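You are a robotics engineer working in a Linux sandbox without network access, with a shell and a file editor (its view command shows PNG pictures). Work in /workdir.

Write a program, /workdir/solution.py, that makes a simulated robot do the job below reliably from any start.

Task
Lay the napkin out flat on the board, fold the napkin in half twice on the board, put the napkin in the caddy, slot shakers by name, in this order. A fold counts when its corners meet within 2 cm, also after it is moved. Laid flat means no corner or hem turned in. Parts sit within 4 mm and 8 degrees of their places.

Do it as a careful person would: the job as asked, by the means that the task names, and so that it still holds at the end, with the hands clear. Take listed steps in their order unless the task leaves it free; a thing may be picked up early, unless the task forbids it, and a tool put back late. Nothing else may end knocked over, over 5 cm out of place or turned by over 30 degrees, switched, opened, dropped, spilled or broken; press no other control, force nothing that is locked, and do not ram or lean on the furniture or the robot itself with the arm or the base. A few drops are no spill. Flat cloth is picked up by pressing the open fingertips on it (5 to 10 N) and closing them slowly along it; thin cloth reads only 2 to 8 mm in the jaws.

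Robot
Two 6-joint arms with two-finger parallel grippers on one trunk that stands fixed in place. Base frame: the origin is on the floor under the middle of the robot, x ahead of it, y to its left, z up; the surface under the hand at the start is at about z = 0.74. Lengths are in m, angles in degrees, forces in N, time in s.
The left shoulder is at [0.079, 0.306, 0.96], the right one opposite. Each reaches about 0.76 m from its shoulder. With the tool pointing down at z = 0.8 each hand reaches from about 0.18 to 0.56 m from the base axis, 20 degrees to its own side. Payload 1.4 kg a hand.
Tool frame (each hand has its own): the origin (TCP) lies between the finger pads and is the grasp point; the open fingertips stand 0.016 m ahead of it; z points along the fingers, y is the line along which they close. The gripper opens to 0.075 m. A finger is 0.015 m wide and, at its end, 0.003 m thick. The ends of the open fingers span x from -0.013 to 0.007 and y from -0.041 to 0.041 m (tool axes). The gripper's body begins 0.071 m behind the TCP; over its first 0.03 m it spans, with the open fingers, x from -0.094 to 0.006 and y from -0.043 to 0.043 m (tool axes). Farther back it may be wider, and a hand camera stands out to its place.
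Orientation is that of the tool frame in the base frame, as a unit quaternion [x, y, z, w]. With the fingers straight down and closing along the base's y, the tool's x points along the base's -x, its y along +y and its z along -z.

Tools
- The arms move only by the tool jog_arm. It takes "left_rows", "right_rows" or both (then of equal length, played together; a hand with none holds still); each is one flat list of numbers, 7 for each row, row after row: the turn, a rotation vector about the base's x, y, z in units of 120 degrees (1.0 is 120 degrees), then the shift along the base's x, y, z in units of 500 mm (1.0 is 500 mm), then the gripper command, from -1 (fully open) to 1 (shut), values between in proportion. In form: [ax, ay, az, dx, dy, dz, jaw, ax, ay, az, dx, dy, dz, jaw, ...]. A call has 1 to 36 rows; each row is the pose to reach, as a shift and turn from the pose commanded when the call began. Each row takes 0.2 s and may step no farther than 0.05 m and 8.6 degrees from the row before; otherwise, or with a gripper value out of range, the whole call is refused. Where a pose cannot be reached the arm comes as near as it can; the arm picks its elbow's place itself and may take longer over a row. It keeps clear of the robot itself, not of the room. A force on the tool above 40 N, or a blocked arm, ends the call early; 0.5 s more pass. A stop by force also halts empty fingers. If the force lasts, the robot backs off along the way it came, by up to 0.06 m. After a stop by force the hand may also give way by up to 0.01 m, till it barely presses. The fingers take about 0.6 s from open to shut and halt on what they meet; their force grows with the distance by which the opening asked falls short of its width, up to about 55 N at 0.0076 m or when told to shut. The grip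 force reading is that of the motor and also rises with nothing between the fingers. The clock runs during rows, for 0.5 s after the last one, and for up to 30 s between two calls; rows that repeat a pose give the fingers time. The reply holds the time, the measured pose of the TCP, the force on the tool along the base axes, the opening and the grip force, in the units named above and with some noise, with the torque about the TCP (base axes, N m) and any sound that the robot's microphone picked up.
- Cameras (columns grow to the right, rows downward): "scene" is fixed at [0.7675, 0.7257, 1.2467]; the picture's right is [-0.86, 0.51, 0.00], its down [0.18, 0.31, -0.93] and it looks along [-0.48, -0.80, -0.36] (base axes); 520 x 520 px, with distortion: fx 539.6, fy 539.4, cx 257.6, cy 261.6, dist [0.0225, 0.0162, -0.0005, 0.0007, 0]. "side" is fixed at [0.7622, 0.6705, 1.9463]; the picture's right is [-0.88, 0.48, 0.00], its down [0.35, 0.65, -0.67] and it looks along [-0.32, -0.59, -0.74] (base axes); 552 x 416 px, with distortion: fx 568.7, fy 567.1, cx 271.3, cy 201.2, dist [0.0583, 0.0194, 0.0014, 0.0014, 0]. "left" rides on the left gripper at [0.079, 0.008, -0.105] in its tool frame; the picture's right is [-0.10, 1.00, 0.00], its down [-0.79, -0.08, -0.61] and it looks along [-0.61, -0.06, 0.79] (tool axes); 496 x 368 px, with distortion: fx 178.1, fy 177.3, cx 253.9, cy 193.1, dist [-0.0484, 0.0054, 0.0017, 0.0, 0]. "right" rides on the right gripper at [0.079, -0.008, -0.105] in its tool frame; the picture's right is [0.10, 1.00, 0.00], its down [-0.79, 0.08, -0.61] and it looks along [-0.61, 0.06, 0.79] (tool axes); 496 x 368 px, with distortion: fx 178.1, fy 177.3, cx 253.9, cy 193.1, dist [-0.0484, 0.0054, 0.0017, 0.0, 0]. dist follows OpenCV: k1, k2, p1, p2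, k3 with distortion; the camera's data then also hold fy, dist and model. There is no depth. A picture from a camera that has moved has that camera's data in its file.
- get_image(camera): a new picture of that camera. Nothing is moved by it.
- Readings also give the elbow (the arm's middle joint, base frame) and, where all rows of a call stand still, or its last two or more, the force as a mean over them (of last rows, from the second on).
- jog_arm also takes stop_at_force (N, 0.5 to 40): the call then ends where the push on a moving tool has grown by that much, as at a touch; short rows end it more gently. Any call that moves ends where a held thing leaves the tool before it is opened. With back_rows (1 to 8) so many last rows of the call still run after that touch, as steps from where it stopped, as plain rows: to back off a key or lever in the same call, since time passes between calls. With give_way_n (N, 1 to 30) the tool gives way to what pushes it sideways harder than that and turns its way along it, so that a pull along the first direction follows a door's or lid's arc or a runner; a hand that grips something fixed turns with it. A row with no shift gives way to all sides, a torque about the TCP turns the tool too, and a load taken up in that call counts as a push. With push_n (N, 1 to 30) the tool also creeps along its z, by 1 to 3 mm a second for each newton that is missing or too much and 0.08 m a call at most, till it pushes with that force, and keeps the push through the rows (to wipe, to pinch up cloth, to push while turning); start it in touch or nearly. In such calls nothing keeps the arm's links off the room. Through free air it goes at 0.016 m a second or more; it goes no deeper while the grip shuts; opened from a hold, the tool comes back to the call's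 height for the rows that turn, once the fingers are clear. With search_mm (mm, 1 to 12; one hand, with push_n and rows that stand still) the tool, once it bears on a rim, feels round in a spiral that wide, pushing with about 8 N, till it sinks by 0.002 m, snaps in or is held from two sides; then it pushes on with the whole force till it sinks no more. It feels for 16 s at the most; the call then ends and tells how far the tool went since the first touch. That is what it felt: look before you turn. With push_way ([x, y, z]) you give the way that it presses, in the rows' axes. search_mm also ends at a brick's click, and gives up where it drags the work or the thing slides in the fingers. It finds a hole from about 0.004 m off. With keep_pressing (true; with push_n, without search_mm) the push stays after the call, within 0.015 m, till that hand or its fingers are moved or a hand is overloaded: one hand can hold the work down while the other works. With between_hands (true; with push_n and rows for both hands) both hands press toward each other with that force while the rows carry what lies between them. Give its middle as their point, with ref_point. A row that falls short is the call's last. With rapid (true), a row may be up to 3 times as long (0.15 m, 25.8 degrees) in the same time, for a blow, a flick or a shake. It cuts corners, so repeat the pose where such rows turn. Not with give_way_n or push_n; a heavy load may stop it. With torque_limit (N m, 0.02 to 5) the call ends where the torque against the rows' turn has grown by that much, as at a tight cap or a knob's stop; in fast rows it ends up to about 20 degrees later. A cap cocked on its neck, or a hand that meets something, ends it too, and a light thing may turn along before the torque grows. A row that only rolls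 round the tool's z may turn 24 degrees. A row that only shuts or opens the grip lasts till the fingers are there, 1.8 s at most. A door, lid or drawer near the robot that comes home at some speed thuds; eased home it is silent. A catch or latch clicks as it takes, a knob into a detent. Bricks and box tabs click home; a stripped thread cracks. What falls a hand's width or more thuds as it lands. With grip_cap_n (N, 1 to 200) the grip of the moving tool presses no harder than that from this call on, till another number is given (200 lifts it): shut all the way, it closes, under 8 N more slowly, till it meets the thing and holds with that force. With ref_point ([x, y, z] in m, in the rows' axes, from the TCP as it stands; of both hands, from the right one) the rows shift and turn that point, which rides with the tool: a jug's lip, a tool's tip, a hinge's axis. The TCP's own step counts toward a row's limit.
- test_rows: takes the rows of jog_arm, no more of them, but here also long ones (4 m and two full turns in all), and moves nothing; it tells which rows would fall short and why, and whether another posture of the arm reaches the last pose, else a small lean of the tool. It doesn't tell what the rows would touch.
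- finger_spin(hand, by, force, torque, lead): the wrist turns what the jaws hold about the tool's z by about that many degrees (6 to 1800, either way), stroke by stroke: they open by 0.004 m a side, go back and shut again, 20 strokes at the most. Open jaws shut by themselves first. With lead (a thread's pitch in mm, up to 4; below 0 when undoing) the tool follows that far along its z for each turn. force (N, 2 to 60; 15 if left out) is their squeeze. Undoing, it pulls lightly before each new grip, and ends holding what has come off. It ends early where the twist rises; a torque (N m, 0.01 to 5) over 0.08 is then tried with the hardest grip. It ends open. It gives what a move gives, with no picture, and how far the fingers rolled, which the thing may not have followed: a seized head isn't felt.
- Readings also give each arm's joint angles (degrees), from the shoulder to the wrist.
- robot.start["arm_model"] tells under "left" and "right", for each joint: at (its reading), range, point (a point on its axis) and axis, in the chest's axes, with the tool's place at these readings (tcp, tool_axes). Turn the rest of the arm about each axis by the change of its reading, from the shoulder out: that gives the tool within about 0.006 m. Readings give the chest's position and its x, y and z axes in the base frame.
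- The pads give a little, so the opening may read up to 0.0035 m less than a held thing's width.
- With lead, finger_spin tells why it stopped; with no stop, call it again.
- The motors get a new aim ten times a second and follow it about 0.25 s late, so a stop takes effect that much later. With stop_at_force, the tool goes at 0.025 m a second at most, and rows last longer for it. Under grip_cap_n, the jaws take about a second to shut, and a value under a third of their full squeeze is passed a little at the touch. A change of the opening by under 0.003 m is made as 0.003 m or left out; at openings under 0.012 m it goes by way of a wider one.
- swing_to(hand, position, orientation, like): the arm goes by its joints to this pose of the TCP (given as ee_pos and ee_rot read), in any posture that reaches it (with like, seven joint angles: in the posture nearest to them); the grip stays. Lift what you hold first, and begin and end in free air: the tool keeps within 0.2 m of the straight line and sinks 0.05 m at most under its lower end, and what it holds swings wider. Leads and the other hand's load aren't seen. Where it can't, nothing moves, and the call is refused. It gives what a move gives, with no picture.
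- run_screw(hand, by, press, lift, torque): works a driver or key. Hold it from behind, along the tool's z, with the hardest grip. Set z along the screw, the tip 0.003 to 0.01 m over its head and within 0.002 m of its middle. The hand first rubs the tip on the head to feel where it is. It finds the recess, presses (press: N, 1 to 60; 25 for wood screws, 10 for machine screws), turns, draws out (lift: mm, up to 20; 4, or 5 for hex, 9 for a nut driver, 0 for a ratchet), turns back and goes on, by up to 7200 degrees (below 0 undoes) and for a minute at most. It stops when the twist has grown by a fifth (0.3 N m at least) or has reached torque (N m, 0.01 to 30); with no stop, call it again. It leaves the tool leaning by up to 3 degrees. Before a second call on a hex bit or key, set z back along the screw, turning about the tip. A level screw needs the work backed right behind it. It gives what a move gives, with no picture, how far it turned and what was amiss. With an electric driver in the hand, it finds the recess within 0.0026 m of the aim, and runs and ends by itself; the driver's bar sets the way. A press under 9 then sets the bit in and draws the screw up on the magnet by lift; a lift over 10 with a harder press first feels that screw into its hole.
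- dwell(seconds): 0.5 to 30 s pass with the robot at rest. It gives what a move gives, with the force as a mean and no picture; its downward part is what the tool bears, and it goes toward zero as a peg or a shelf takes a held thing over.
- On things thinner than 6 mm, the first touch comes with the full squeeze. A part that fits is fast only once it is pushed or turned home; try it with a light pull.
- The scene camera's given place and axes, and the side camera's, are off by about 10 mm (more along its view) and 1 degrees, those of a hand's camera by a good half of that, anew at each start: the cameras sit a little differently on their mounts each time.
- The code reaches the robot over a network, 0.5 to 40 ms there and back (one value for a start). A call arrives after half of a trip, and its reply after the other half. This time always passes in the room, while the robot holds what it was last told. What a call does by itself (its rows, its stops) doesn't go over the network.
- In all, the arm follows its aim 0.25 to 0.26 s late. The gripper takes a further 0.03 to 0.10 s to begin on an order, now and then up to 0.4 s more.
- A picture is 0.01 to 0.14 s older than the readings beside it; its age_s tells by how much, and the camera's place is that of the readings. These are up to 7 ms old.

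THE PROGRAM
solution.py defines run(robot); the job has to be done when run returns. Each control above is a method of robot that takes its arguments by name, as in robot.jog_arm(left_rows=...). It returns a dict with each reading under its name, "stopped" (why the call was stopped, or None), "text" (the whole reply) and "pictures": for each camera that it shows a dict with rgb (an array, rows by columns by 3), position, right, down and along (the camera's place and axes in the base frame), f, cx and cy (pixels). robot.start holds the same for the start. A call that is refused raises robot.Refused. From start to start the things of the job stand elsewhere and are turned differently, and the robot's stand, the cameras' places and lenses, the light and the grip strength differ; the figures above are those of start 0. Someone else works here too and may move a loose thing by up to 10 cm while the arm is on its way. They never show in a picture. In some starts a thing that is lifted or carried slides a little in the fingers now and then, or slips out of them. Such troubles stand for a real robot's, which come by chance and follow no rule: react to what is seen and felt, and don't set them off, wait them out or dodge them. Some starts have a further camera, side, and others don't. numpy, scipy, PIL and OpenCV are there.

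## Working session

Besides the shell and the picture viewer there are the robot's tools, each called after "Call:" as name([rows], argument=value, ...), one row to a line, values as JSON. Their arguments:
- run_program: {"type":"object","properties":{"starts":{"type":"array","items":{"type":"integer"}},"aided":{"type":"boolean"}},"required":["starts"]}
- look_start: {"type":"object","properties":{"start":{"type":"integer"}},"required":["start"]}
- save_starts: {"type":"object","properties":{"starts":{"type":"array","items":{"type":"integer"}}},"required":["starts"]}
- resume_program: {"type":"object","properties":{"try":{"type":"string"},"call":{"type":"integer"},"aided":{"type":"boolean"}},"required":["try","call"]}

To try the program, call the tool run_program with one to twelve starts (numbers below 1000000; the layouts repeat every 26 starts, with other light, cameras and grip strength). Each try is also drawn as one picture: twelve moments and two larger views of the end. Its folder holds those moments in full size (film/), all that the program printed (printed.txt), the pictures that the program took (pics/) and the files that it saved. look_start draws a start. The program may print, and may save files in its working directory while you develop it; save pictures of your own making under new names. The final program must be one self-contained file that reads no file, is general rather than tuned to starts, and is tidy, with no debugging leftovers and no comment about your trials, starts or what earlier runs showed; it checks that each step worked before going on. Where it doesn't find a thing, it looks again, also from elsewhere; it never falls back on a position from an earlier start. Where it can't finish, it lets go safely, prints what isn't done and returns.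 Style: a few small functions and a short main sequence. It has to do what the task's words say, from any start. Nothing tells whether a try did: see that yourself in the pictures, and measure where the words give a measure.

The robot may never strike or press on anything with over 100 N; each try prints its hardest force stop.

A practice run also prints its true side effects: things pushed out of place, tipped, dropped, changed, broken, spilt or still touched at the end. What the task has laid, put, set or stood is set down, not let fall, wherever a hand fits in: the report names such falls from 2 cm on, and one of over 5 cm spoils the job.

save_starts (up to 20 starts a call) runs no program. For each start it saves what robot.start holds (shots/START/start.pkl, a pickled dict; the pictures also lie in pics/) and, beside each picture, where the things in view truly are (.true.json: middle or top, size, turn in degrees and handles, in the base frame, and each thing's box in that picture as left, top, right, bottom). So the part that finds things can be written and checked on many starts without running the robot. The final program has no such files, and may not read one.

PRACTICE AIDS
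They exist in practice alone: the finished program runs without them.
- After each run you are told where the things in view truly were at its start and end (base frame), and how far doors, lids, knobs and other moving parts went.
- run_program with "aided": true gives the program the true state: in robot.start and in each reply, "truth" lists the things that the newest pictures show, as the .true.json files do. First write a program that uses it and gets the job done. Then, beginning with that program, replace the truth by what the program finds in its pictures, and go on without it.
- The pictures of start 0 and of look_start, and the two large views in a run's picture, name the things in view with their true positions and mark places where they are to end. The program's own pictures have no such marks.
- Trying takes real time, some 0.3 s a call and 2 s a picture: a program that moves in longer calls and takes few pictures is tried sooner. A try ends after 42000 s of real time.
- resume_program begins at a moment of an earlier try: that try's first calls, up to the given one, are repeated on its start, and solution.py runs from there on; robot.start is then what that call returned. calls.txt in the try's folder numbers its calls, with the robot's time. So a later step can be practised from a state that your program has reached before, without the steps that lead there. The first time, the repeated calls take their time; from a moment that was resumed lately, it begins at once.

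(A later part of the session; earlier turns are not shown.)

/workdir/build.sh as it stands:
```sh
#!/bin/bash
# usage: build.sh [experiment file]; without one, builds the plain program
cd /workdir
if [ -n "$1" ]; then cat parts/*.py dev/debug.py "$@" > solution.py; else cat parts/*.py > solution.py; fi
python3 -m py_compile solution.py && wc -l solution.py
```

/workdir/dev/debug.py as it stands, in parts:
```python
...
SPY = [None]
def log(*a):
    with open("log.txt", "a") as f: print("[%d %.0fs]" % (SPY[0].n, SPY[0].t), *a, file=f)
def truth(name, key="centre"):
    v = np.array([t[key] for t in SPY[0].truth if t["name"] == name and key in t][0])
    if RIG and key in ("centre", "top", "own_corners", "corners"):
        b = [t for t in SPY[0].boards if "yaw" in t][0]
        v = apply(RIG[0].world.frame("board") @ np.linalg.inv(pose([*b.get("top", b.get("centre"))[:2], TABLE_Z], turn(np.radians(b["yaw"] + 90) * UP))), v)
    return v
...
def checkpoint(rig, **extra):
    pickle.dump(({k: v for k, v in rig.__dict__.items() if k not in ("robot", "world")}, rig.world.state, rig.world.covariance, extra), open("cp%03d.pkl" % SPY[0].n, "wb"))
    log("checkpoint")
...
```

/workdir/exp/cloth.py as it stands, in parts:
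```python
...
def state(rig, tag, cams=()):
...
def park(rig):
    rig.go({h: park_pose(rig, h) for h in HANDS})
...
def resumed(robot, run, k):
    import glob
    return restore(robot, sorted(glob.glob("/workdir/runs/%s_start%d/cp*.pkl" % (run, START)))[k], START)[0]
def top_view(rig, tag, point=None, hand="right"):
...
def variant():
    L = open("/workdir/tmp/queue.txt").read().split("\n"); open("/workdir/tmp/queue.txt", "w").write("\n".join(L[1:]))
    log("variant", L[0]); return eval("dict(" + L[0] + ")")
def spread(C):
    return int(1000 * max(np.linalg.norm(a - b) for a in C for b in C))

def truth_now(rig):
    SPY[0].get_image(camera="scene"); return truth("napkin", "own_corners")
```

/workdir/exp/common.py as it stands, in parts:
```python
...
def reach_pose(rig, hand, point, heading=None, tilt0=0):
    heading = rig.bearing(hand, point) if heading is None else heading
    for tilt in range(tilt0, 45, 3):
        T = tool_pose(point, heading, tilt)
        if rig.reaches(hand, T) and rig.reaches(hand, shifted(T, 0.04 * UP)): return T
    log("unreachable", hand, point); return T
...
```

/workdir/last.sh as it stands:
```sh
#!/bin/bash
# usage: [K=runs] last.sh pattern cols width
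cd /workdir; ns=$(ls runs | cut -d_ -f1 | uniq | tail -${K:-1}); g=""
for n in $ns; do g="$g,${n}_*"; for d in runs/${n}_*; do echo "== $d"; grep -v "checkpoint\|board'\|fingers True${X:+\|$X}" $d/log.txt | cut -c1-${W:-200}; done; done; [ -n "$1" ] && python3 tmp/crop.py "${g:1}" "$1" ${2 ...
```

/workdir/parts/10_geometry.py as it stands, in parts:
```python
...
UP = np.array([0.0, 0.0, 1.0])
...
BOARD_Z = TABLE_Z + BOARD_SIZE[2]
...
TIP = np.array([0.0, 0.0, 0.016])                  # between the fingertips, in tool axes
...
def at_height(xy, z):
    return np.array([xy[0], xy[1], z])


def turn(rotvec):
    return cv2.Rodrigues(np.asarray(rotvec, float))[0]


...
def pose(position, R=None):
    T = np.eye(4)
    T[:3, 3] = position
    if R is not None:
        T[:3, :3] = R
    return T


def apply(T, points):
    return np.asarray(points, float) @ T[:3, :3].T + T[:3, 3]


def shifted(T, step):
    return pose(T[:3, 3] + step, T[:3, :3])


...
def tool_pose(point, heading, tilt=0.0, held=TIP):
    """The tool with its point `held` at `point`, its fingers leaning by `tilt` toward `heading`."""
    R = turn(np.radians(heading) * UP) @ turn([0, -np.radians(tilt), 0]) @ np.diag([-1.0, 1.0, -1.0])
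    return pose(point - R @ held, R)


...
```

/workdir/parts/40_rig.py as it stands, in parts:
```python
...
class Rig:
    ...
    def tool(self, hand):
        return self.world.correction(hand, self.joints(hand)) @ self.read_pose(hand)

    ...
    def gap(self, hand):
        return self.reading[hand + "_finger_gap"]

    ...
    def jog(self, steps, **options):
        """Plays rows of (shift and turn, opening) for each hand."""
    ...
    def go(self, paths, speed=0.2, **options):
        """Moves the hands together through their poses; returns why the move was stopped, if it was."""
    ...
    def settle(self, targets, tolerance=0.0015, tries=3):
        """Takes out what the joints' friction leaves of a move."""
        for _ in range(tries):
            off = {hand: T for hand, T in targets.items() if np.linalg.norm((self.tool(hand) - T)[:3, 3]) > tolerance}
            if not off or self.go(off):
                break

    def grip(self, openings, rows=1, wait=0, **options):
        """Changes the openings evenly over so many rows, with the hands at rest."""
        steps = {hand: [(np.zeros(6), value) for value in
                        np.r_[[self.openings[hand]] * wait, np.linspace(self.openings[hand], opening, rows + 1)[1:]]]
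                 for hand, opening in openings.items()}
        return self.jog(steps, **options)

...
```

View /workdir/tmp/m.png

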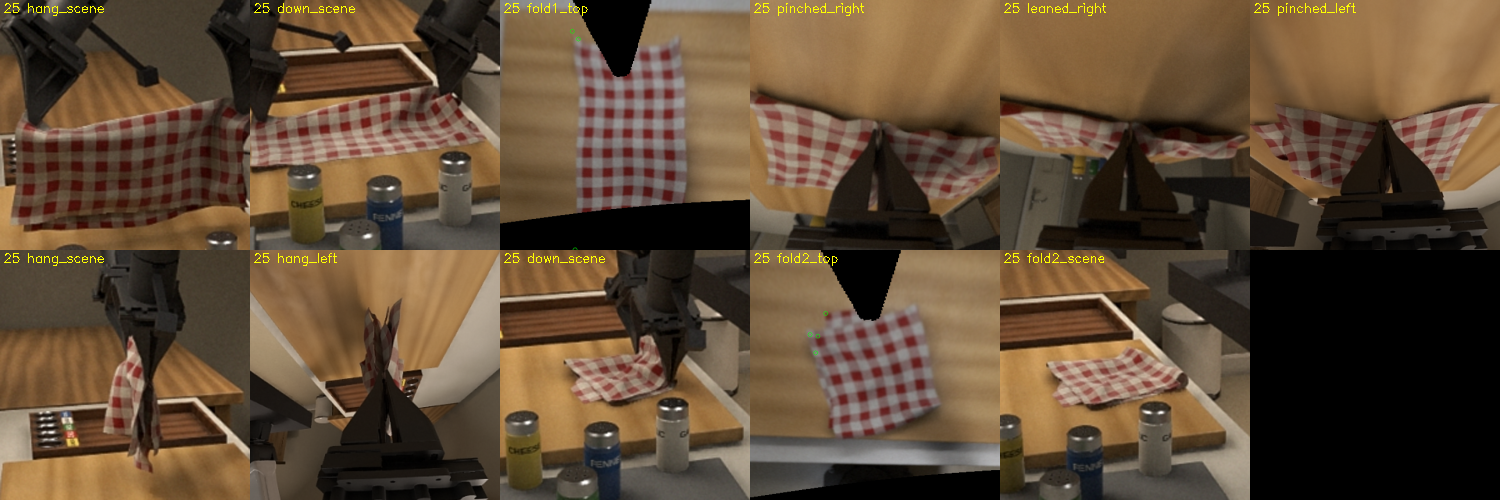

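```bash
cd /workdir; cat > exp/e15.py <<'E'
def zoom(tag, h):
    im = SPY[0].get_image(camera=h)["pictures"][h]["rgb"][90:270, 160:340]
    cv2.imwrite("s%03d_%s.png" % (SPY[0].n, tag), im[..., ::-1])
def rolled(T, axis, deg):
    tip = apply(T, TIP); R = turn(np.radians(deg) * np.asarray(axis)) @ T[:3, :3]; return pose(tip - R @ TIP, R)
def edge_push(rig, h, hem, out, heading, d, o, roll, n):
    b = d + o; axis = np.cross(UP, out)
    T = rolled(reach_pose(rig, h, at_height(hem + (o - d) / 2 * out, BOARD_Z), heading), axis, roll); rig.openings[h] = b
    rig.go({h: [shifted(T, 0.08 * UP), shifted(T, 0.03 * UP)]}); rig.go({h: shifted(T, 0.014 * UP)}, 0.1); rig.settle({h: shifted(T, 0.014 * UP)})
    rig.grip({h: b}, rows=7, push_n=n, push_way=[0, 0, -1]); log("touch", ((rig.tip(h) - apply(T, TIP)) * 1000).round(), "roll", np.degrees(np.arcsin(rig.tool(h)[2, 1])).round(1))
    ops = list(np.linspace(b, 0, int(b / 0.004) + 1)) + [0, 0, 0]
    rig.jog({h: [(np.r_[-out * (b - o_) / 2, 0, 0, 0], o_) for o_ in ops]}, push_n=n, push_way=[0, 0, -1])
    log("shut", ((rig.tip(h) - at_height(hem - d * out, BOARD_Z)) * 1000).round(), rig.gap(h), "tilt", round(np.degrees(np.arccos(-T[2, 2]))))
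    rig.go({h: shifted(rig.tool(h), 0.02 * UP)}, 0.05); zoom("pinched", h)
def experiment(robot):
    rig = resumed(robot, "015", 0); V = variant()
    C = truth_now(rig); B = truth("board", "top"); h = "right"; d = V["d"]
    E = (C[1] + C[2]) / 2 + V["f"] * 0.16 * X; G = (C[0] + C[3]) / 2 + V["f"] * 0.16 * X
    edge_push(rig, h, E, Y, 0, d, V.get("o", 0.012), V.get("roll", 2.5), V.get("n", 9)); state(rig, "pinched")
    if rig.gap(h) < 0.0003: return
    L = 0.16 - d; mid = at_height((E + G) / 2, BOARD_Z); k = V.get("k", 0.8)
    P = lambda a: rolled(tool_pose(mid + L * np.cos(np.radians(a)) * Y + (0.012 + k * L * np.sin(np.radians(a))) * UP, 0), X, V.get("end", 40) * a / 180)
    rig.go({h: [P(a) for a in (20, 45, 70, 90)]}, 0.1); state(rig, "hang", ("scene", "right"))
    rig.go({h: [P(a) for a in (115, 140, 165, 180)]}, 0.1); state(rig, "down", ("scene",)); zoom("down", h)
    rig.jog({h: [(np.r_[-Y * s, 0, 0, 0], o) for s, o in ((0, 0.013), (0.01, 0.025), (0.025, 0.035), (0.04, 0.035), (0.055, 0.035), (0.07, 0.035))]}); zoom("open", h)
    rig.go({h: shifted(rig.tool(h), 0.08 * UP)}, 0.1)
    top_view(rig, "fold2", truth("napkin")); C = state(rig, "fold2", ("scene",)); log("SPREAD", spread(C)); park(rig); checkpoint(rig)
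E
./build.sh exp/common.py exp/cloth.py exp/e15.py; printf 'f=.3,d=.024\nf=.42,d=.03,roll=4,k=.5\n' > tmp/queue.txt
```

```text
767 solution.py
```

Call:
resume_program(try="runs/015_start25", call=78, aided=true)

```text
start 25: the program ran to its end; ended at 162 s after 24 calls; force stops 0; side effects: none; picture: runs/037_start25/film.png
truly, at the start (base frame, m): napkin middle [0.479, -0.06, 0.775], its own corners [[0.634, -0.089, 0.776], [0.557, 0.084, 0.763], [0.371, -0.084, 0.763], [0.416, -0.204, 0.763]], 44% lying open; board top [0.462, -0.062, 0.762], turned -91.0 degrees; caddy top [0.403, -0.42, 0.746], turned -90.0 degrees; cheese shaker middle [0.543, 0.182, 0.788], turned -176.0 degrees; chili shaker middle [0.274, 0.321, 0.778], turned 86.0 degrees; basil shaker middle [0.51, 0.323, 0.788], turned -107.0 degrees; garlic shaker middle [0.382, 0.192, 0.788], turned 72.0 degrees; fennel shaker middle [0.469, 0.234, 0.788], turned 12.0 degrees; board middle [0.462, -0.062, 0.751], turned -91.0 degrees; shaker stand middle [0.467, 0.263, 0.753], turned -93.0 degrees; caddy middle [0.439, -0.42, 0.755], turned -90.0 degrees
truly, at the end (base frame, m): napkin middle [0.427, -0.167, 0.768], its own corners [[0.362, -0.269, 0.761], [0.325, -0.046, 0.763], [0.383, -0.29, 0.764], [0.358, -0.263, 0.764]], 35% lying open; board top [0.462, -0.062, 0.762], turned -91.0 degrees; caddy top [0.402, -0.42, 0.746], turned -90.0 degrees; cheese shaker middle [0.543, 0.182, 0.788], turned -176.0 degrees; chili shaker middle [0.274, 0.321, 0.778], turned 86.0 degrees; basil shaker middle [0.51, 0.323, 0.788], turned -107.0 degrees; garlic shaker middle [0.382, 0.192, 0.788], turned 72.0 degrees; fennel shaker middle [0.469, 0.234, 0.788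], turned 12.0 degrees; caddy middle [0.439, -0.42, 0.755], turned -90.0 degrees; shaker stand middle [0.467, 0.263, 0.753], turned -93.0 degrees
```

Call:
resume_program(try="runs/015_start25", call=78, aided=true)

```text
start 25: the program ran to its end; ended at 162 s after 24 calls; force stops 0; side effects: none; picture: runs/038_start25/film.png
truly, at the start (base frame, m): napkin middle [0.479, -0.06, 0.775], its own corners [[0.634, -0.089, 0.776], [0.557, 0.084, 0.763], [0.371, -0.084, 0.763], [0.416, -0.204, 0.763]], 44% lying open; board top [0.462, -0.062, 0.762], turned -91.0 degrees; caddy top [0.403, -0.42, 0.746], turned -90.0 degrees; cheese shaker middle [0.543, 0.182, 0.788], turned -176.0 degrees; chili shaker middle [0.274, 0.321, 0.778], turned 86.0 degrees; basil shaker middle [0.51, 0.323, 0.788], turned -107.0 degrees; garlic shaker middle [0.382, 0.192, 0.788], turned 72.0 degrees; fennel shaker middle [0.469, 0.234, 0.788], turned 12.0 degrees; board middle [0.462, -0.062, 0.751], turned -91.0 degrees; shaker stand middle [0.467, 0.263, 0.753], turned -93.0 degrees; caddy middle [0.439, -0.42, 0.755], turned -90.0 degrees
truly, at the end (base frame, m): napkin middle [0.432, -0.207, 0.77], its own corners [[0.359, -0.268, 0.763], [0.406, -0.3, 0.79], [0.387, -0.311, 0.789], [0.356, -0.264, 0.765]], 24% lying open; board top [0.462, -0.062, 0.762], turned -91.0 degrees; cheese shaker middle [0.543, 0.182, 0.788], turned -176.0 degrees; chili shaker middle [0.274, 0.321, 0.778], turned 86.0 degrees; basil shaker middle [0.51, 0.323, 0.788], turned -107.0 degrees; garlic shaker middle [0.382, 0.192, 0.788], turned 72.0 degrees; fennel shaker middle [0.469, 0.234, 0.788], turned 12.0 degrees; caddy middle [0.439, -0.42, 0.755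], turned -90.0 degrees; shaker stand middle [0.467, 0.263, 0.753], turned -93.0 degrees
```

```bash
cd /workdir; K=2 W=110 ./last.sh 's*' 8 230
```

```text
== runs/037_start25
[0 0s] variant f=.3,d=.024
[7 145s] touch [1. 1. 8.] roll -0.2
[8 148s] shut [ 7. 13.  9.] 0.0019 tilt 18
[11 149s] @pinched [[-102, -143, 1], [-91, 165, 4], [-81, 166, 13], [-103, -137, 2]] sides [308, 13, 304, 6] d
[14 152s] @hang [[-102, -143, 1], [-93, 163, 4], [-97, -39, 92], [-103, -137, 2]] sides [306, 220, 133, 6] dia
[16 155s] @down [[-102, -143, 1], [-136, 70, 1], [-77, -159, 7], [-105, -137, 4]] sides [216, 237, 36, 7] diag
[23 160s] @fold2 [[-100, -207, -1], [-137, 16, 1], [-79, -228, 2], [-104, -201, 2]] sides [226, 251, 37, 8] di
[23 160s] SPREAD 250
== runs/038_start25
[0 0s] variant f=.42,d=.03,roll=4,k=.5
[7 145s] touch [1. 0. 9.] roll -1.6
[8 148s] shut [11. 19.  9.] 0.0029 tilt 21
[11 149s] @pinched [[-104, -138, 1], [-65, 169, 23], [-72, 166, 37], [-105, -132, 2]] sides [310, 16, 302, 6] 
[14 152s] @hang [[-103, -139, 1], [-78, -22, 92], [-84, -42, 93], [-104, -134, 2]] sides [150, 21, 131, 5] dia
[16 155s] @down [[-103, -140, 1], [-59, -147, 50], [-67, -156, 55], [-107, -135, 3]] sides [66, 13, 69, 7] dia
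[23 160s] @fold2 [[-104, -206, 1], [-57, -238, 28], [-76, -249, 27], [-107, -202, 3]] sides [63, 22, 61, 5] di
[23 160s] SPREAD 66
```

View /workdir/tmp/m.png

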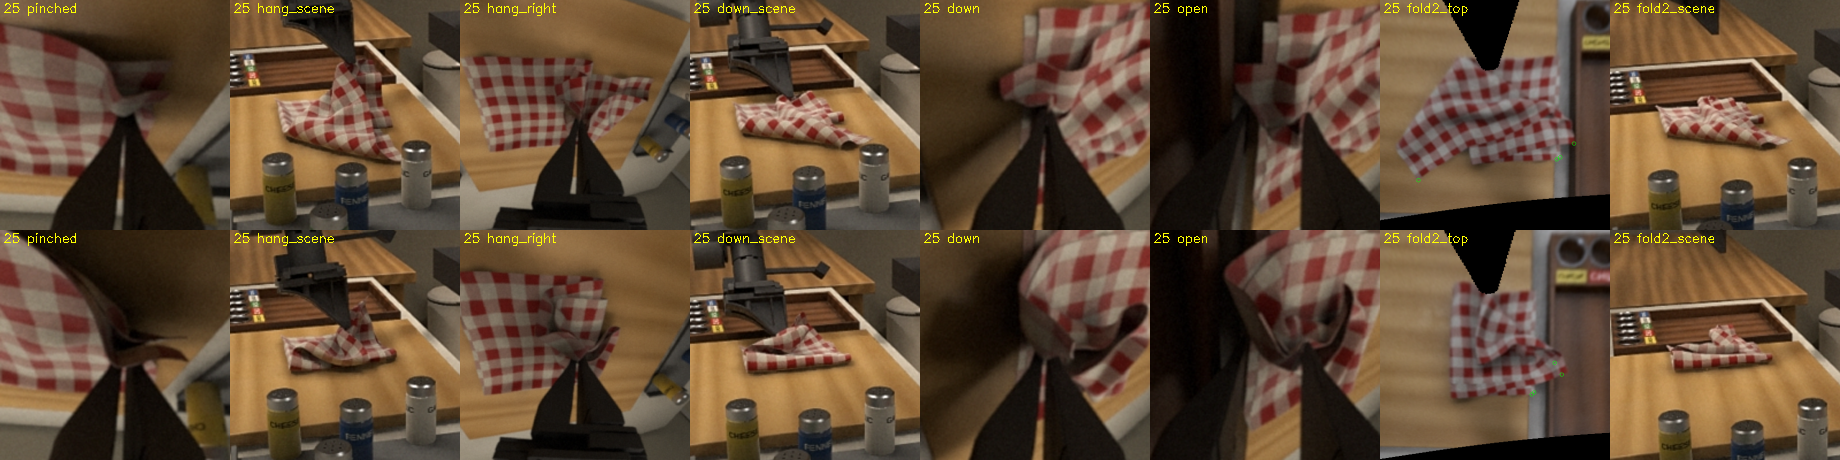

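```bash
cd /workdir; ls; wc -l parts/* exp/* dev/*; cat build.sh last.sh
```

```text
__pycache__
build.sh
dev
exp
last.sh
parts
pics
runs
shots
show.py
solution.py
start0
tmp
    127 parts/10_geometry.py
    188 parts/20_view.py
     91 parts/30_world.py
    127 parts/40_rig.py
     64 exp/cloth.py
     87 exp/common.py
     22 exp/e1.py
     24 exp/e10.py
     30 exp/e11.py
     20 exp/e12.py
     17 exp/e13.py
     33 exp/e14.py
     27 exp/e15.py
     20 exp/e2.py
     26 exp/e3.py
     26 exp/e4.py
     15 exp/e5.py
     27 exp/e6.py
     20 exp/e7.py
     25 exp/e8.py
     14 exp/e9.py
      0 dev/__pycache__
     20 dev/cam.py
     56 dev/debug.py
     50 dev/edg.py
     40 dev/kin.py
     45 dev/mot.py
   1241 total
#!/bin/bash
# usage: build.sh [experiment file]; without one, builds the plain program
cd /workdir
if [ -n "$1" ]; then cat parts/*.py dev/debug.py "$@" > solution.py; else cat parts/*.py > solution.py; fi
python3 -m py_compile solution.py && wc -l solution.py
#!/bin/bash
# usage: [K=runs] last.sh pattern cols width
cd /workdir; ns=$(ls runs | cut -d_ -f1 | uniq | tail -${K:-1}); g=""
for n in $ns; do g="$g,${n}_*"; for d in runs/${n}_*; do echo "== $d"; grep -v "checkpoint\|board'\|fingers True${X:+\|$X}" $d/log.txt | cut -c1-${W:-200}; done; done; [ -n "$1" ] && python3 tmp/crop.py "${g:1}" "$1" ${2:-5} ${3:-360}wc: dev/__pycache__: Is a directory
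```

```bash
cd /workdir; cat parts/10_geometry.py parts/20_view.py
```

```text
"""Lay a napkin flat, fold it twice, put it in the caddy and slot the shakers by name."""
import cv2
import numpy as np
from scipy import ndimage
from scipy.spatial.transform import Rotation

HANDS = ("left", "right")
UP = np.array([0.0, 0.0, 1.0])
TABLE_Z = 0.74
BOARD_SIZE = np.array([0.38, 0.40, 0.022])
CADDY_SIZE = np.array([0.33, 0.26, 0.03])
BOARD_Z = TABLE_Z + BOARD_SIZE[2]
FULL_OPENING = 0.075
TIP = np.array([0.0, 0.0, 0.016])                  # between the fingertips, in tool axes
FINGER_POINT = np.array([0.004, 0.039, 0.016])     # the point of an open finger that its camera sees
CAMERA_PLACE = np.array([0.079, 0.0, -0.105])


class Unfinished(Exception):
    """A step could not be done."""


# ---------------------------------------------------------------- geometry

def unit(v):
    v = np.asarray(v, float)
    return v / (np.linalg.norm(v, axis=-1, keepdims=True) + 1e-12)


def at_height(xy, z):
    return np.array([xy[0], xy[1], z])


def turn(rotvec):
    return cv2.Rodrigues(np.asarray(rotvec, float))[0]


def rotvec_of(R):
    return Rotation.from_matrix(R).as_rotvec()


def direction(degrees):
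    return np.array([np.cos(np.radians(degrees)), np.sin(np.radians(degrees)), 0.0])


def heading_of(v):
    return np.degrees(np.arctan2(v[1], v[0]))


def wrap(degrees, period=360):
    return (degrees + period / 2) % period - period / 2


def pose(position, R=None):
    T = np.eye(4)
    T[:3, 3] = position
    if R is not None:
        T[:3, :3] = R
    return T


def apply(T, points):
    return np.asarray(points, float) @ T[:3, :3].T + T[:3, 3]


def shifted(T, step):
    return pose(T[:3, 3] + step, T[:3, :3])


def nudged(T, twist):
    return pose(T[:3, 3] + twist[:3], turn(twist[3:]) @ T[:3, :3])


def tool_pose(point, heading, tilt=0.0, held=TIP):
    """The tool with its point `held` at `point`, its fingers leaning by `tilt` toward `heading`."""
    R = turn(np.radians(heading) * UP) @ turn([0, -np.radians(tilt), 0]) @ np.diag([-1.0, 1.0, -1.0])
    return pose(point - R @ held, R)


class Arm:
    """The kinematics of one arm, with the errors by which it differs from its readings."""

    JOINTS = [0, 1, 3, 4, 5, 6]
    # Spread of: joint offsets, sag of three joints, shift and lean of the base, shift and turn of the camera.
    ERROR_SPREAD = np.r_[np.radians([1, 1, 1, 2, 2, 2.5]), [0.02, 0.02, 0.05], [0.006] * 3, [0.008, 0.015],
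                         [0.006, 0.006, 0.015], [0.012] * 3]

    def __init__(self, model, chest):
        self.home = np.radians(model["at"])[self.JOINTS]
        self.limits = np.radians(model["range"])[self.JOINTS]
        self.limits[2, 0] = np.radians(33)          # a straighter elbow makes the arm unsteady
        self.points = np.array(model["point"])[self.JOINTS] + chest
        self.axes = unit(np.array(model["axis"])[self.JOINTS])
        self.tool = pose(np.add(model["tcp"], chest), Rotation.from_matrix(np.transpose(model["tool_axes"])).as_matrix())
        self.base = self.points[0]

    def chain(self, q):
        T, points, axes = np.eye(4), [], []
        for point, axis, angle in zip(self.points, self.axes, q - self.home):
            points.append(apply(T, point))
            axes.append(T[:3, :3] @ axis)
            R = turn(axis * angle)
            T = T @ pose(point - R @ point, R)
        return T @ self.tool, np.array(points), np.array(axes)

    def correction(self, q, errors):
        """The transform from the tool's pose as read to its true pose."""
        read, points, axes = self.chain(q)
        lever = ((points[5] + 0.05 * read[:3, 2] - points[1:4]) * np.cross(axes[1:4], UP)).sum(1)
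        true = self.chain(q + errors[:6] + np.r_[0, errors[6:9] * lever, 0, 0])[0]
        R = turn([errors[12], errors[13], 0])
        return pose(self.base - R @ self.base + errors[9:12], R) @ true @ np.linalg.inv(read)

    def solve(self, target, margin=0.03):
        """Joint angles for a pose, and by how far (m) they miss it."""
        offset = target[:3, 3] - self.base
        q = np.array([np.arctan2(offset[1], offset[0]) * self.axes[0, 2], 0.4, 1.4, 1.0, 1.57, 0.0])
        for _ in range(30):
            T, points, axes = self.chain(q)
            error = np.r_[target[:3, 3] - T[:3, 3], 0.2 * rotvec_of(target[:3, :3] @ T[:3, :3].T)]
            jacobian = np.vstack([np.cross(axes, T[:3, 3] - points).T, 0.2 * axes.T])
            step = np.linalg.solve(jacobian.T @ jacobian + 2e-4 * np.eye(6), jacobian.T @ error)
            moved = np.clip(q + step * min(1, 0.6 / (np.abs(step).max() + 1e-9)), *(self.limits + [margin, -margin]).T)
            if np.abs(moved - q).max() < 1e-3:
                break
            q = moved
        return q, np.linalg.norm(error)


# ---------------------------------------------------------------- pictures

def sample(image, uv):
    uv = np.asarray(uv, np.float32)
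    flat = uv if uv.ndim == 3 else uv.reshape(-1, 1, 2)
    values = cv2.remap(image, flat, None, cv2.INTER_LINEAR, borderMode=cv2.BORDER_CONSTANT)
    return values.reshape(uv.shape[:-1] + image.shape[2:])


def tones(rgb):
    """Brightness, and the logs of red over green and of green over blue."""
    logs = np.log(np.maximum(rgb, 0) + 4)
    return rgb.max(-1), logs[..., 0] - logs[..., 1], logs[..., 1] - logs[..., 2]


def is_board(rgb):
    value, red, yellow = tones(rgb)
    return (value > 45) & (yellow > 0.14) & (red > 0.06) & (red < 0.08 + 0.75 * yellow)


def is_caddy(rgb):
    value, red, yellow = tones(rgb)
    return (value > 15) & (red > 0.15) & (yellow > 0.04) & (red > 0.08 + 0.75 * yellow)


def is_table(rgb):
    value, red, yellow = tones(rgb)
    return (value > 55) & (np.abs(red) < 0.11) & (np.abs(yellow) < 0.14)


class View:
    """A picture and the pose of the camera that took it."""

    def __init__(self, picture):
        self.rgb = picture["rgb"].astype(np.float32)
        self.focal = np.array([picture["f"], picture.get("fy", picture["f"])])
        self.centre = np.array([picture["cx"], picture["cy"]])
        self.dist = np.array(picture.get("dist", np.zeros(5)), float)
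        axes = np.transpose([picture["right"], picture["down"], picture["along"]])
        self.pose = pose(picture["position"], Rotation.from_matrix(axes).as_matrix())
        self.free = np.ones(self.rgb.shape[:2], np.float32)

    @property
    def place(self):
        return self.pose[:3, 3]

    def project(self, points, T=None):
        T = self.pose if T is None else T
        local = (np.asarray(points) - T[:3, 3]) @ T[:3, :3]
        x, y = np.moveaxis(local[..., :2] / np.maximum(local[..., 2:], 1e-3), -1, 0)
        k1, k2, p1, p2, k3 = self.dist
        r = np.minimum(x * x + y * y, 5)
        scale = 1 + r * (k1 + r * (k2 + r * k3))
        bent = [x * scale + 2 * p1 * x * y + p2 * (r + 2 * x * x), y * scale + p1 * (r + 2 * y * y) + 2 * p2 * x * y]
        return np.stack(bent, -1) * self.focal + self.centre

    def rays(self, uv):
        flat = ((np.asarray(uv, float) - self.centre) / self.focal).reshape(-1, 1, 2)
        flat = cv2.undistortPointsIter(flat, np.eye(3), self.dist, None, None, (3, 30, 1e-9)).reshape(-1, 2)
        return np.c_[flat, np.ones(len(flat))] @ self.pose[:3, :3].T

    def on_plane(self, uv, z):
        rays = self.rays(uv)
        return self.place + rays * ((z - self.place[2]) / rays[:, 2:])

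    def colours(self, points):
        """The colour at each point, and whether the point is in free view."""
        uv = self.project(points)
        return sample(self.rgb, uv), sample(self.free, uv) > 0.99

    def hide(self, points, margin=3):
        """Marks the hull of these points as covered."""
        hull = cv2.convexHull(np.clip(self.project(points), -2000, 2000).astype(np.int32))
        cv2.fillConvexPoly(self.free, hull, 0)
        cv2.polylines(self.free, [hull], True, 0, 2 * margin)

    def hide_gripper(self, tool, opening, margin=3):
        for side in (-1, 1):
            inner = opening / 2
            tip = [[x, side * (inner + y), 0.016] for x in (-0.013, 0.006) for y in (0, 0.003)]
            root = [[x, side * (inner + y), -0.071] for x in (-0.094, 0.006) for y in (0, 0.024)]
            self.hide(apply(tool, tip + root), margin)
        body = [[x, y, z] for x in (-0.094, 0.006) for y in (-0.05, 0.05) for z in (-0.066, -0.13)]
        self.hide(apply(tool, body), margin)


class Grid:
    """A level raster on which pictures are laid out as seen from above; rows run along x, columns along y."""

    def __init__(self, middle, size, step):
        self.step = step
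        self.origin = np.asarray(middle[:2]) - np.asarray(size[:2]) / 2
        self.shape = tuple(np.round(np.asarray(size[:2]) / step).astype(int) + 1)
        self.xy = self.place(np.stack(np.indices(self.shape), -1))

    def place(self, cell):
        return self.origin + np.asarray(cell) * self.step

    def cell(self, xy):
        return (np.asarray(xy)[..., :2] - self.origin) / self.step

    def picture(self, view, z):
        return view.colours(np.dstack([self.xy, np.full(self.shape, z)]))

    def peak(self, score):
        return self.place(np.unravel_index(np.argmax(score), self.shape))


def white_of(view):
    """The colour cast of a camera, taken from the pale table top."""
    rgb, seen = Grid((0.5, 0), (0.5, 1.6), 0.01).picture(view, TABLE_Z)
    rgb = rgb[seen & (rgb.max(-1) < 250)]
    rgb = rgb[rgb[:, 2] > np.percentile(rgb[:, 2], 85)]
    colour = np.median(rgb / rgb[:, 1:2], axis=0)
    return colour.astype(np.float32)


def find_rectangle(views, belongs, size, near=None):
    """The rough middle of a rectangle of this size and colour that has bare table around it."""
    grid = Grid((0.45, 0), (1.0, 2.0), 0.005)
    inside, around = np.zeros(grid.shape), np.zeros(grid.shape)
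    for view in views:
        rgb, seen = grid.picture(view, BOARD_Z)
        inside += seen * (belongs(rgb) - 1.0 * is_table(rgb))
        around += seen * (is_table(rgb) - 1.0 * belongs(rgb))

    def total(image, extra):
        window = np.round((size[:2] + extra) / grid.step).astype(int)
        return ndimage.uniform_filter(image, window, mode="constant") * window.prod()

    score = total(inside, 0) + 2 * (total(around, 0.06) - total(around, 0))
    if near is not None:
        score[np.linalg.norm(grid.xy - near, axis=-1) > 0.55] = 0
    return grid.peak(score) if score.max() > 0.25 * size[:2].prod() / grid.step ** 2 else None


def box_outline(size, eye, count=36):
    """Points on the outline of a box as seen from `eye`, with their outward and lengthwise directions."""
    rows = []
    for axis, sign in ((0, 1), (0, -1), (1, 1), (1, -1)):
        out, along = sign * np.eye(3)[axis], np.eye(3)[1 - axis]
        middle = out * size[axis] / 2
        middle = middle + UP * (0 if (eye - middle) @ out > 0 else size[2])
        rows += [(middle + s * size[1 - axis] * along, out, along) for s in np.linspace(-0.47, 0.47, count)]
    return np.moveaxis(np.array(rows), 1, 0)


def find_edges(view, points, outward, along, belongs, reach):
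    """Seeks the step from a thing's colour to the table's across each outline point."""
    uv = view.project(points)
    tangent = unit(view.project(points + 1e-3 * along) - uv)
    normal = tangent[:, ::-1] * [-1, 1]
    normal *= np.sign(((view.project(points + 1e-3 * outward) - uv) * normal).sum(1))[:, None]
    steps = np.arange(-reach - 4, reach + 4.1, 0.5)
    line = uv[:, None] + steps[:, None] * normal[:, None]
    rgb = sum(sample(view.rgb, line + k * tangent[:, None]) for k in (-1.5, 0, 1.5)) / 3
    free = sample(view.free, line) > 0.99
    signal = rgb @ ([1, 1, -2] if belongs is is_board else [0, -1, 0])
    drop = -ndimage.gaussian_filter1d(signal, 1.8, axis=1, order=1)
    fits = np.roll(belongs(rgb) & free, 5, 1) & np.roll(is_table(rgb) & free, -5, 1)
    fits &= (drop > 1.5) & (drop >= np.roll(drop, 1, 1)) & (drop >= np.roll(drop, -1, 1))
    fits[:, :8] = fits[:, -8:] = False
    found = fits.any(1) & ((points - view.place) @ view.pose[:3, 2] > 0.03)
    best = np.where(fits, drop, 0).argmax(1)[found]
    before, peak, after = (drop[found, best + k] for k in (-1, 0, 1))
    offset = steps[best] + 0.25 * (before - after) / (before - 2 * peak + after - 1e-9)
    return found, uv[found] + offset[:, None] * normal[found], normal[found]


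def find_fingertip(brightness, near):
    """The point of the dark finger that stands near this pixel."""
    left, top = np.round(near).astype(int) - [30, 28]
    patch = cv2.GaussianBlur(brightness, (0, 0), 0.6)[top:top + 70, left:left + 60]
    patch = cv2.resize(patch, None, fx=4, fy=4, interpolation=cv2.INTER_CUBIC)
    dark, behind = np.percentile(patch, 4), np.median(patch[:110])
    for _ in range(2):
        labels, count = ndimage.label(patch < (dark + behind) / 2)
        feet = np.bincount(labels[-1], minlength=count + 1)[1:]
        if not feet.any():
            return None
        rows, columns = np.nonzero(labels == 1 + feet.argmax())
        row, column = rows.min(), columns[rows < rows.min() + 8].mean()
        if row < 16 or not 12 < column < 228:
            return None
        behind = np.median(patch[row - 14:row - 8, int(column) - 12:int(column) + 12])
    return np.array([left + column / 4 - 0.375, top + row / 4 - 0.5]) if behind > dark + 40 else None
```

```bash
cd /workdir; cat parts/30_world.py parts/40_rig.py
```

```text
# ---------------------------------------------------------------- calibration

class World:
    """Estimates the arms' errors and the poses of board and caddy together, from the hands' pictures."""

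    PARTS = {"left": slice(0, 20), "right": slice(20, 40), "board": slice(40, 43), "caddy": slice(43, 46)}
    BOXES = {"board": (BOARD_SIZE, is_board), "caddy": (CADDY_SIZE, is_caddy)}
    PLAY = np.r_[[0.001] * 3, [0.003] * 3]          # what the joints' play adds to one picture
    LOST = np.array([0.025, 0.025, 0.06])

    def __init__(self, start):
        self.arms = {hand: Arm(start["arm_model"][hand], start["chest position"]) for hand in HANDS}
        self.state = np.zeros(46)
        self.covariance = np.diag(np.r_[Arm.ERROR_SPREAD, Arm.ERROR_SPREAD, self.LOST, self.LOST] ** 2)

    def reset(self, name, xy):
        part = self.PARTS[name]
        self.state[part] = [xy[0], xy[1], 0]
        self.covariance[part, :] = self.covariance[:, part] = 0
        self.covariance[part, part] = np.diag(self.LOST ** 2)

    def frame(self, name, state=None):
        """The frame of the board or caddy, at the middle of its underside."""
        x, y, yaw = (self.state if state is None else state)[self.PARTS[name]]
        return pose([x, y, TABLE_Z], turn(yaw * UP))

    def correction(self, hand, q, state=None):
        return self.arms[hand].correction(q, (self.state if state is None else state)[self.PARTS[hand]])

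    def mount(self, hand, state=None):
        """The true camera in the frame of the camera as given."""
        errors = (self.state if state is None else state)[self.PARTS[hand]]
        return pose(errors[14:17], turn(errors[17:20]))

    def update(self, measure, parts, rounds):
        """An iterated Kalman update. `measure(state, round)` gives a residual function of the state and the play."""
        prior = np.r_[self.state, np.zeros(6)]
        information = np.zeros((52, 52))
        information[:46, :46] = np.linalg.inv(self.covariance)
        information[46:, 46:] = np.diag(self.PLAY ** -2.0)
        active = np.r_[tuple(self.PARTS[part] for part in parts) + (slice(46, 52),)]
        state, total = prior.copy(), information
        for scale in rounds:
            residual = measure(state, scale)
            for _ in range(3):
                error = residual(state)
                jacobian = np.zeros((len(error), 52))
                for k in active:
                    jacobian[:, k] = (residual(state + 1e-5 * np.eye(52)[k]) - error) / 1e-5
                weighted = jacobian.T / (1 + (error / scale) ** 2)
                total = information + weighted @ jacobian
                state -= np.linalg.solve(total, weighted @ error + information @ (state - prior))
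        self.state, self.covariance = state[:46], np.linalg.inv(total)[:46, :46]
        return state

    def register(self, hand, view, q, rough=False):
        """Fits a hand's picture to the outlines of board and caddy; returns the count of edge points on each."""
        given, counts = view.pose, {}

        def camera(state):
            return nudged(self.correction(hand, q, state) @ given @ self.mount(hand, state), state[46:])

        def measure(state, scale):
            view.pose, edges = camera(state), {}
            for name, (size, belongs) in self.BOXES.items():
                T = self.frame(name, state)
                points, outward, along = box_outline(size, apply(np.linalg.inv(T), view.place))
                found, uv, normal = find_edges(view, apply(T, points), outward @ T[:3, :3].T, along @ T[:3, :3].T,
                                               belongs, round(6 * scale))
                edges[name], counts[name] = (points[found], uv, normal), found.sum()

            def residual(state):
                T = camera(state)
                return np.concatenate([((view.project(apply(self.frame(name, state), points), T) - uv) * normal).sum(1)
                                       for name, (points, uv, normal) in edges.items()])
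            return residual

        view.pose = camera(self.update(measure, (hand, "board", "caddy"), (5, 3, 1.5, 0.5) if rough else (1.5, 0.5)))
        return counts

    def register_fingers(self, hand, view, tool_in_camera, brightness):
        """Fits the camera's mount to where it sees the open fingertips; returns whether it saw both."""
        points = apply(tool_in_camera, [FINGER_POINT * [1, -1, 1], FINGER_POINT])
        seen = [find_fingertip(brightness, uv) for uv in view.project(points, self.mount(hand))]
        if any(tip is None for tip in seen):
            return False
        self.update(lambda *_: lambda state: 2 * (view.project(points, self.mount(hand, state)) - seen).ravel(),
                    (hand,), (100,))
        return True


# ---------------------------------------------------------------- moving and looking

def between(A, B, share):
    step = rotvec_of(B[:3, :3] @ A[:3, :3].T)
    return nudged(A, share * np.r_[B[:3, 3] - A[:3, 3], step])


def other(hand):
    return HANDS[hand == "left"]


def side_of(hand):
    return 1 if hand == "left" else -1


class Rig:
    """The robot, commanded and read in true poses."""

    def __init__(self, robot):
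        self.robot, self.reading = robot, robot.start
        self.world = World(robot.start)
        self.openings = {hand: robot.start[hand + "_finger_gap"] for hand in HANDS}
        self.whites = {name: white_of(View(picture)) for name, picture in robot.start["pictures"].items()}

    def joints(self, hand):
        return np.radians(self.reading[hand + "_joint angles"])[Arm.JOINTS]

    def read_pose(self, hand):
        return pose(self.reading[hand + "_ee_pos"], Rotation.from_quat(self.reading[hand + "_ee_rot"]).as_matrix())

    def tool(self, hand):
        return self.world.correction(hand, self.joints(hand)) @ self.read_pose(hand)

    def tip(self, hand):
        return apply(self.tool(hand), TIP)

    def gap(self, hand):
        return self.reading[hand + "_finger_gap"]

    def bearing(self, hand, point):
        return heading_of(np.subtract(point[:2], self.world.arms[hand].base[:2]))

    def distance(self, hand, point):
        return np.linalg.norm(np.subtract(point[:2], self.world.arms[hand].base[:2]))

    def as_read(self, hand, target):
        """The reading that belongs to a true pose."""
        return np.linalg.inv(self.world.correction(hand, self.world.arms[hand].solve(target)[0])) @ target

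    def reaches(self, hand, target):
        return self.world.arms[hand].solve(self.as_read(hand, target), 0.06)[1] < 0.001

    def eased(self, hand, target):
        """The pose, leaned outward about the fingertips by as little as brings it within reach."""
        tip = apply(target, TIP)
        axis = np.cross(direction(self.bearing(hand, tip)), UP)
        for lean in np.radians(np.arange(0, 72, 3)):
            R = turn(axis * lean) @ target[:3, :3]
            if self.reaches(hand, pose(tip - R @ TIP, R)):
                return pose(tip - R @ TIP, R)
        return target

    def jog(self, steps, **options):
        """Plays rows of (shift and turn, opening) for each hand."""
        rows = {}
        for hand, hand_steps in steps.items():
            rows[hand + "_rows"] = [float(value) for twist, opening in hand_steps for value in
                                    (*np.degrees(twist[3:]) / 120, *twist[:3] / 0.5, 1 - 2 * min(opening / FULL_OPENING, 1))]
            self.openings[hand] = hand_steps[-1][1]
        self.reading = self.robot.jog_arm(**rows, **options)
        return self.reading["stopped"]

    def go(self, paths, speed=0.2, **options):
        """Moves the hands together through their poses; returns why the move was stopped, if it was."""
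        paths = {hand: [self.read_pose(hand)] + [self.as_read(hand, self.eased(hand, T))
                                                 for T in np.reshape(path, (-1, 4, 4))] for hand, path in paths.items()}
        poses = {hand: [] for hand in paths}
        for k in range(1, len(next(iter(paths.values())))):
            legs = {hand: path[k - 1:k + 1] for hand, path in paths.items()}
            count = max(max(np.linalg.norm((B - A)[:3, 3]) / (0.2 * speed),
                            np.linalg.norm(rotvec_of(B[:3, :3] @ A[:3, :3].T)) / 0.135) for A, B in legs.values())
            for hand, (A, B) in legs.items():
                poses[hand] += [between(A, B, share) for share in np.linspace(0, 1, int(count) + 2)[1:]]
        origins = {hand: path[0] for hand, path in paths.items()}
        while next(iter(poses.values())):
            steps = {}
            for hand, A in origins.items():
                part, poses[hand] = poses[hand][:36], poses[hand][36:]
                steps[hand] = [(np.r_[(T - A)[:3, 3], rotvec_of(T[:3, :3] @ A[:3, :3].T)], self.openings[hand])
                               for T in part]
                origins[hand] = part[-1]
            if self.jog(steps, **options):
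                break
        return self.reading["stopped"]

    def settle(self, targets, tolerance=0.0015, tries=3):
        """Takes out what the joints' friction leaves of a move."""
        for _ in range(tries):
            off = {hand: T for hand, T in targets.items() if np.linalg.norm((self.tool(hand) - T)[:3, 3]) > tolerance}
            if not off or self.go(off):
                break

    def grip(self, openings, rows=1, wait=0, **options):
        """Changes the openings evenly over so many rows, with the hands at rest."""
        steps = {hand: [(np.zeros(6), value) for value in
                        np.r_[[self.openings[hand]] * wait, np.linspace(self.openings[hand], opening, rows + 1)[1:]]]
                 for hand, opening in openings.items()}
        return self.jog(steps, **options)

    def view_of(self, name, picture):
        view = View(picture)
        view.rgb /= self.whites[name]
        return view

    def look(self, hand, rough=False):
        """A picture from a hand's camera, with its true pose."""
        view = self.view_of(hand, self.robot.get_image(camera=hand)["pictures"][hand])
        given = view.pose
        view.tool_in_camera = np.linalg.inv(given) @ self.read_pose(hand)
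        view.pose = given @ self.world.mount(hand)
        view.hide_gripper(self.read_pose(hand), self.gap(hand), 10 if rough else 3)
        view.pose = given
        view.edge_counts = self.world.register(hand, view, self.joints(hand), rough)
        view.tool = view.pose @ np.linalg.inv(self.world.mount(hand)) @ view.tool_in_camera
        return view
```

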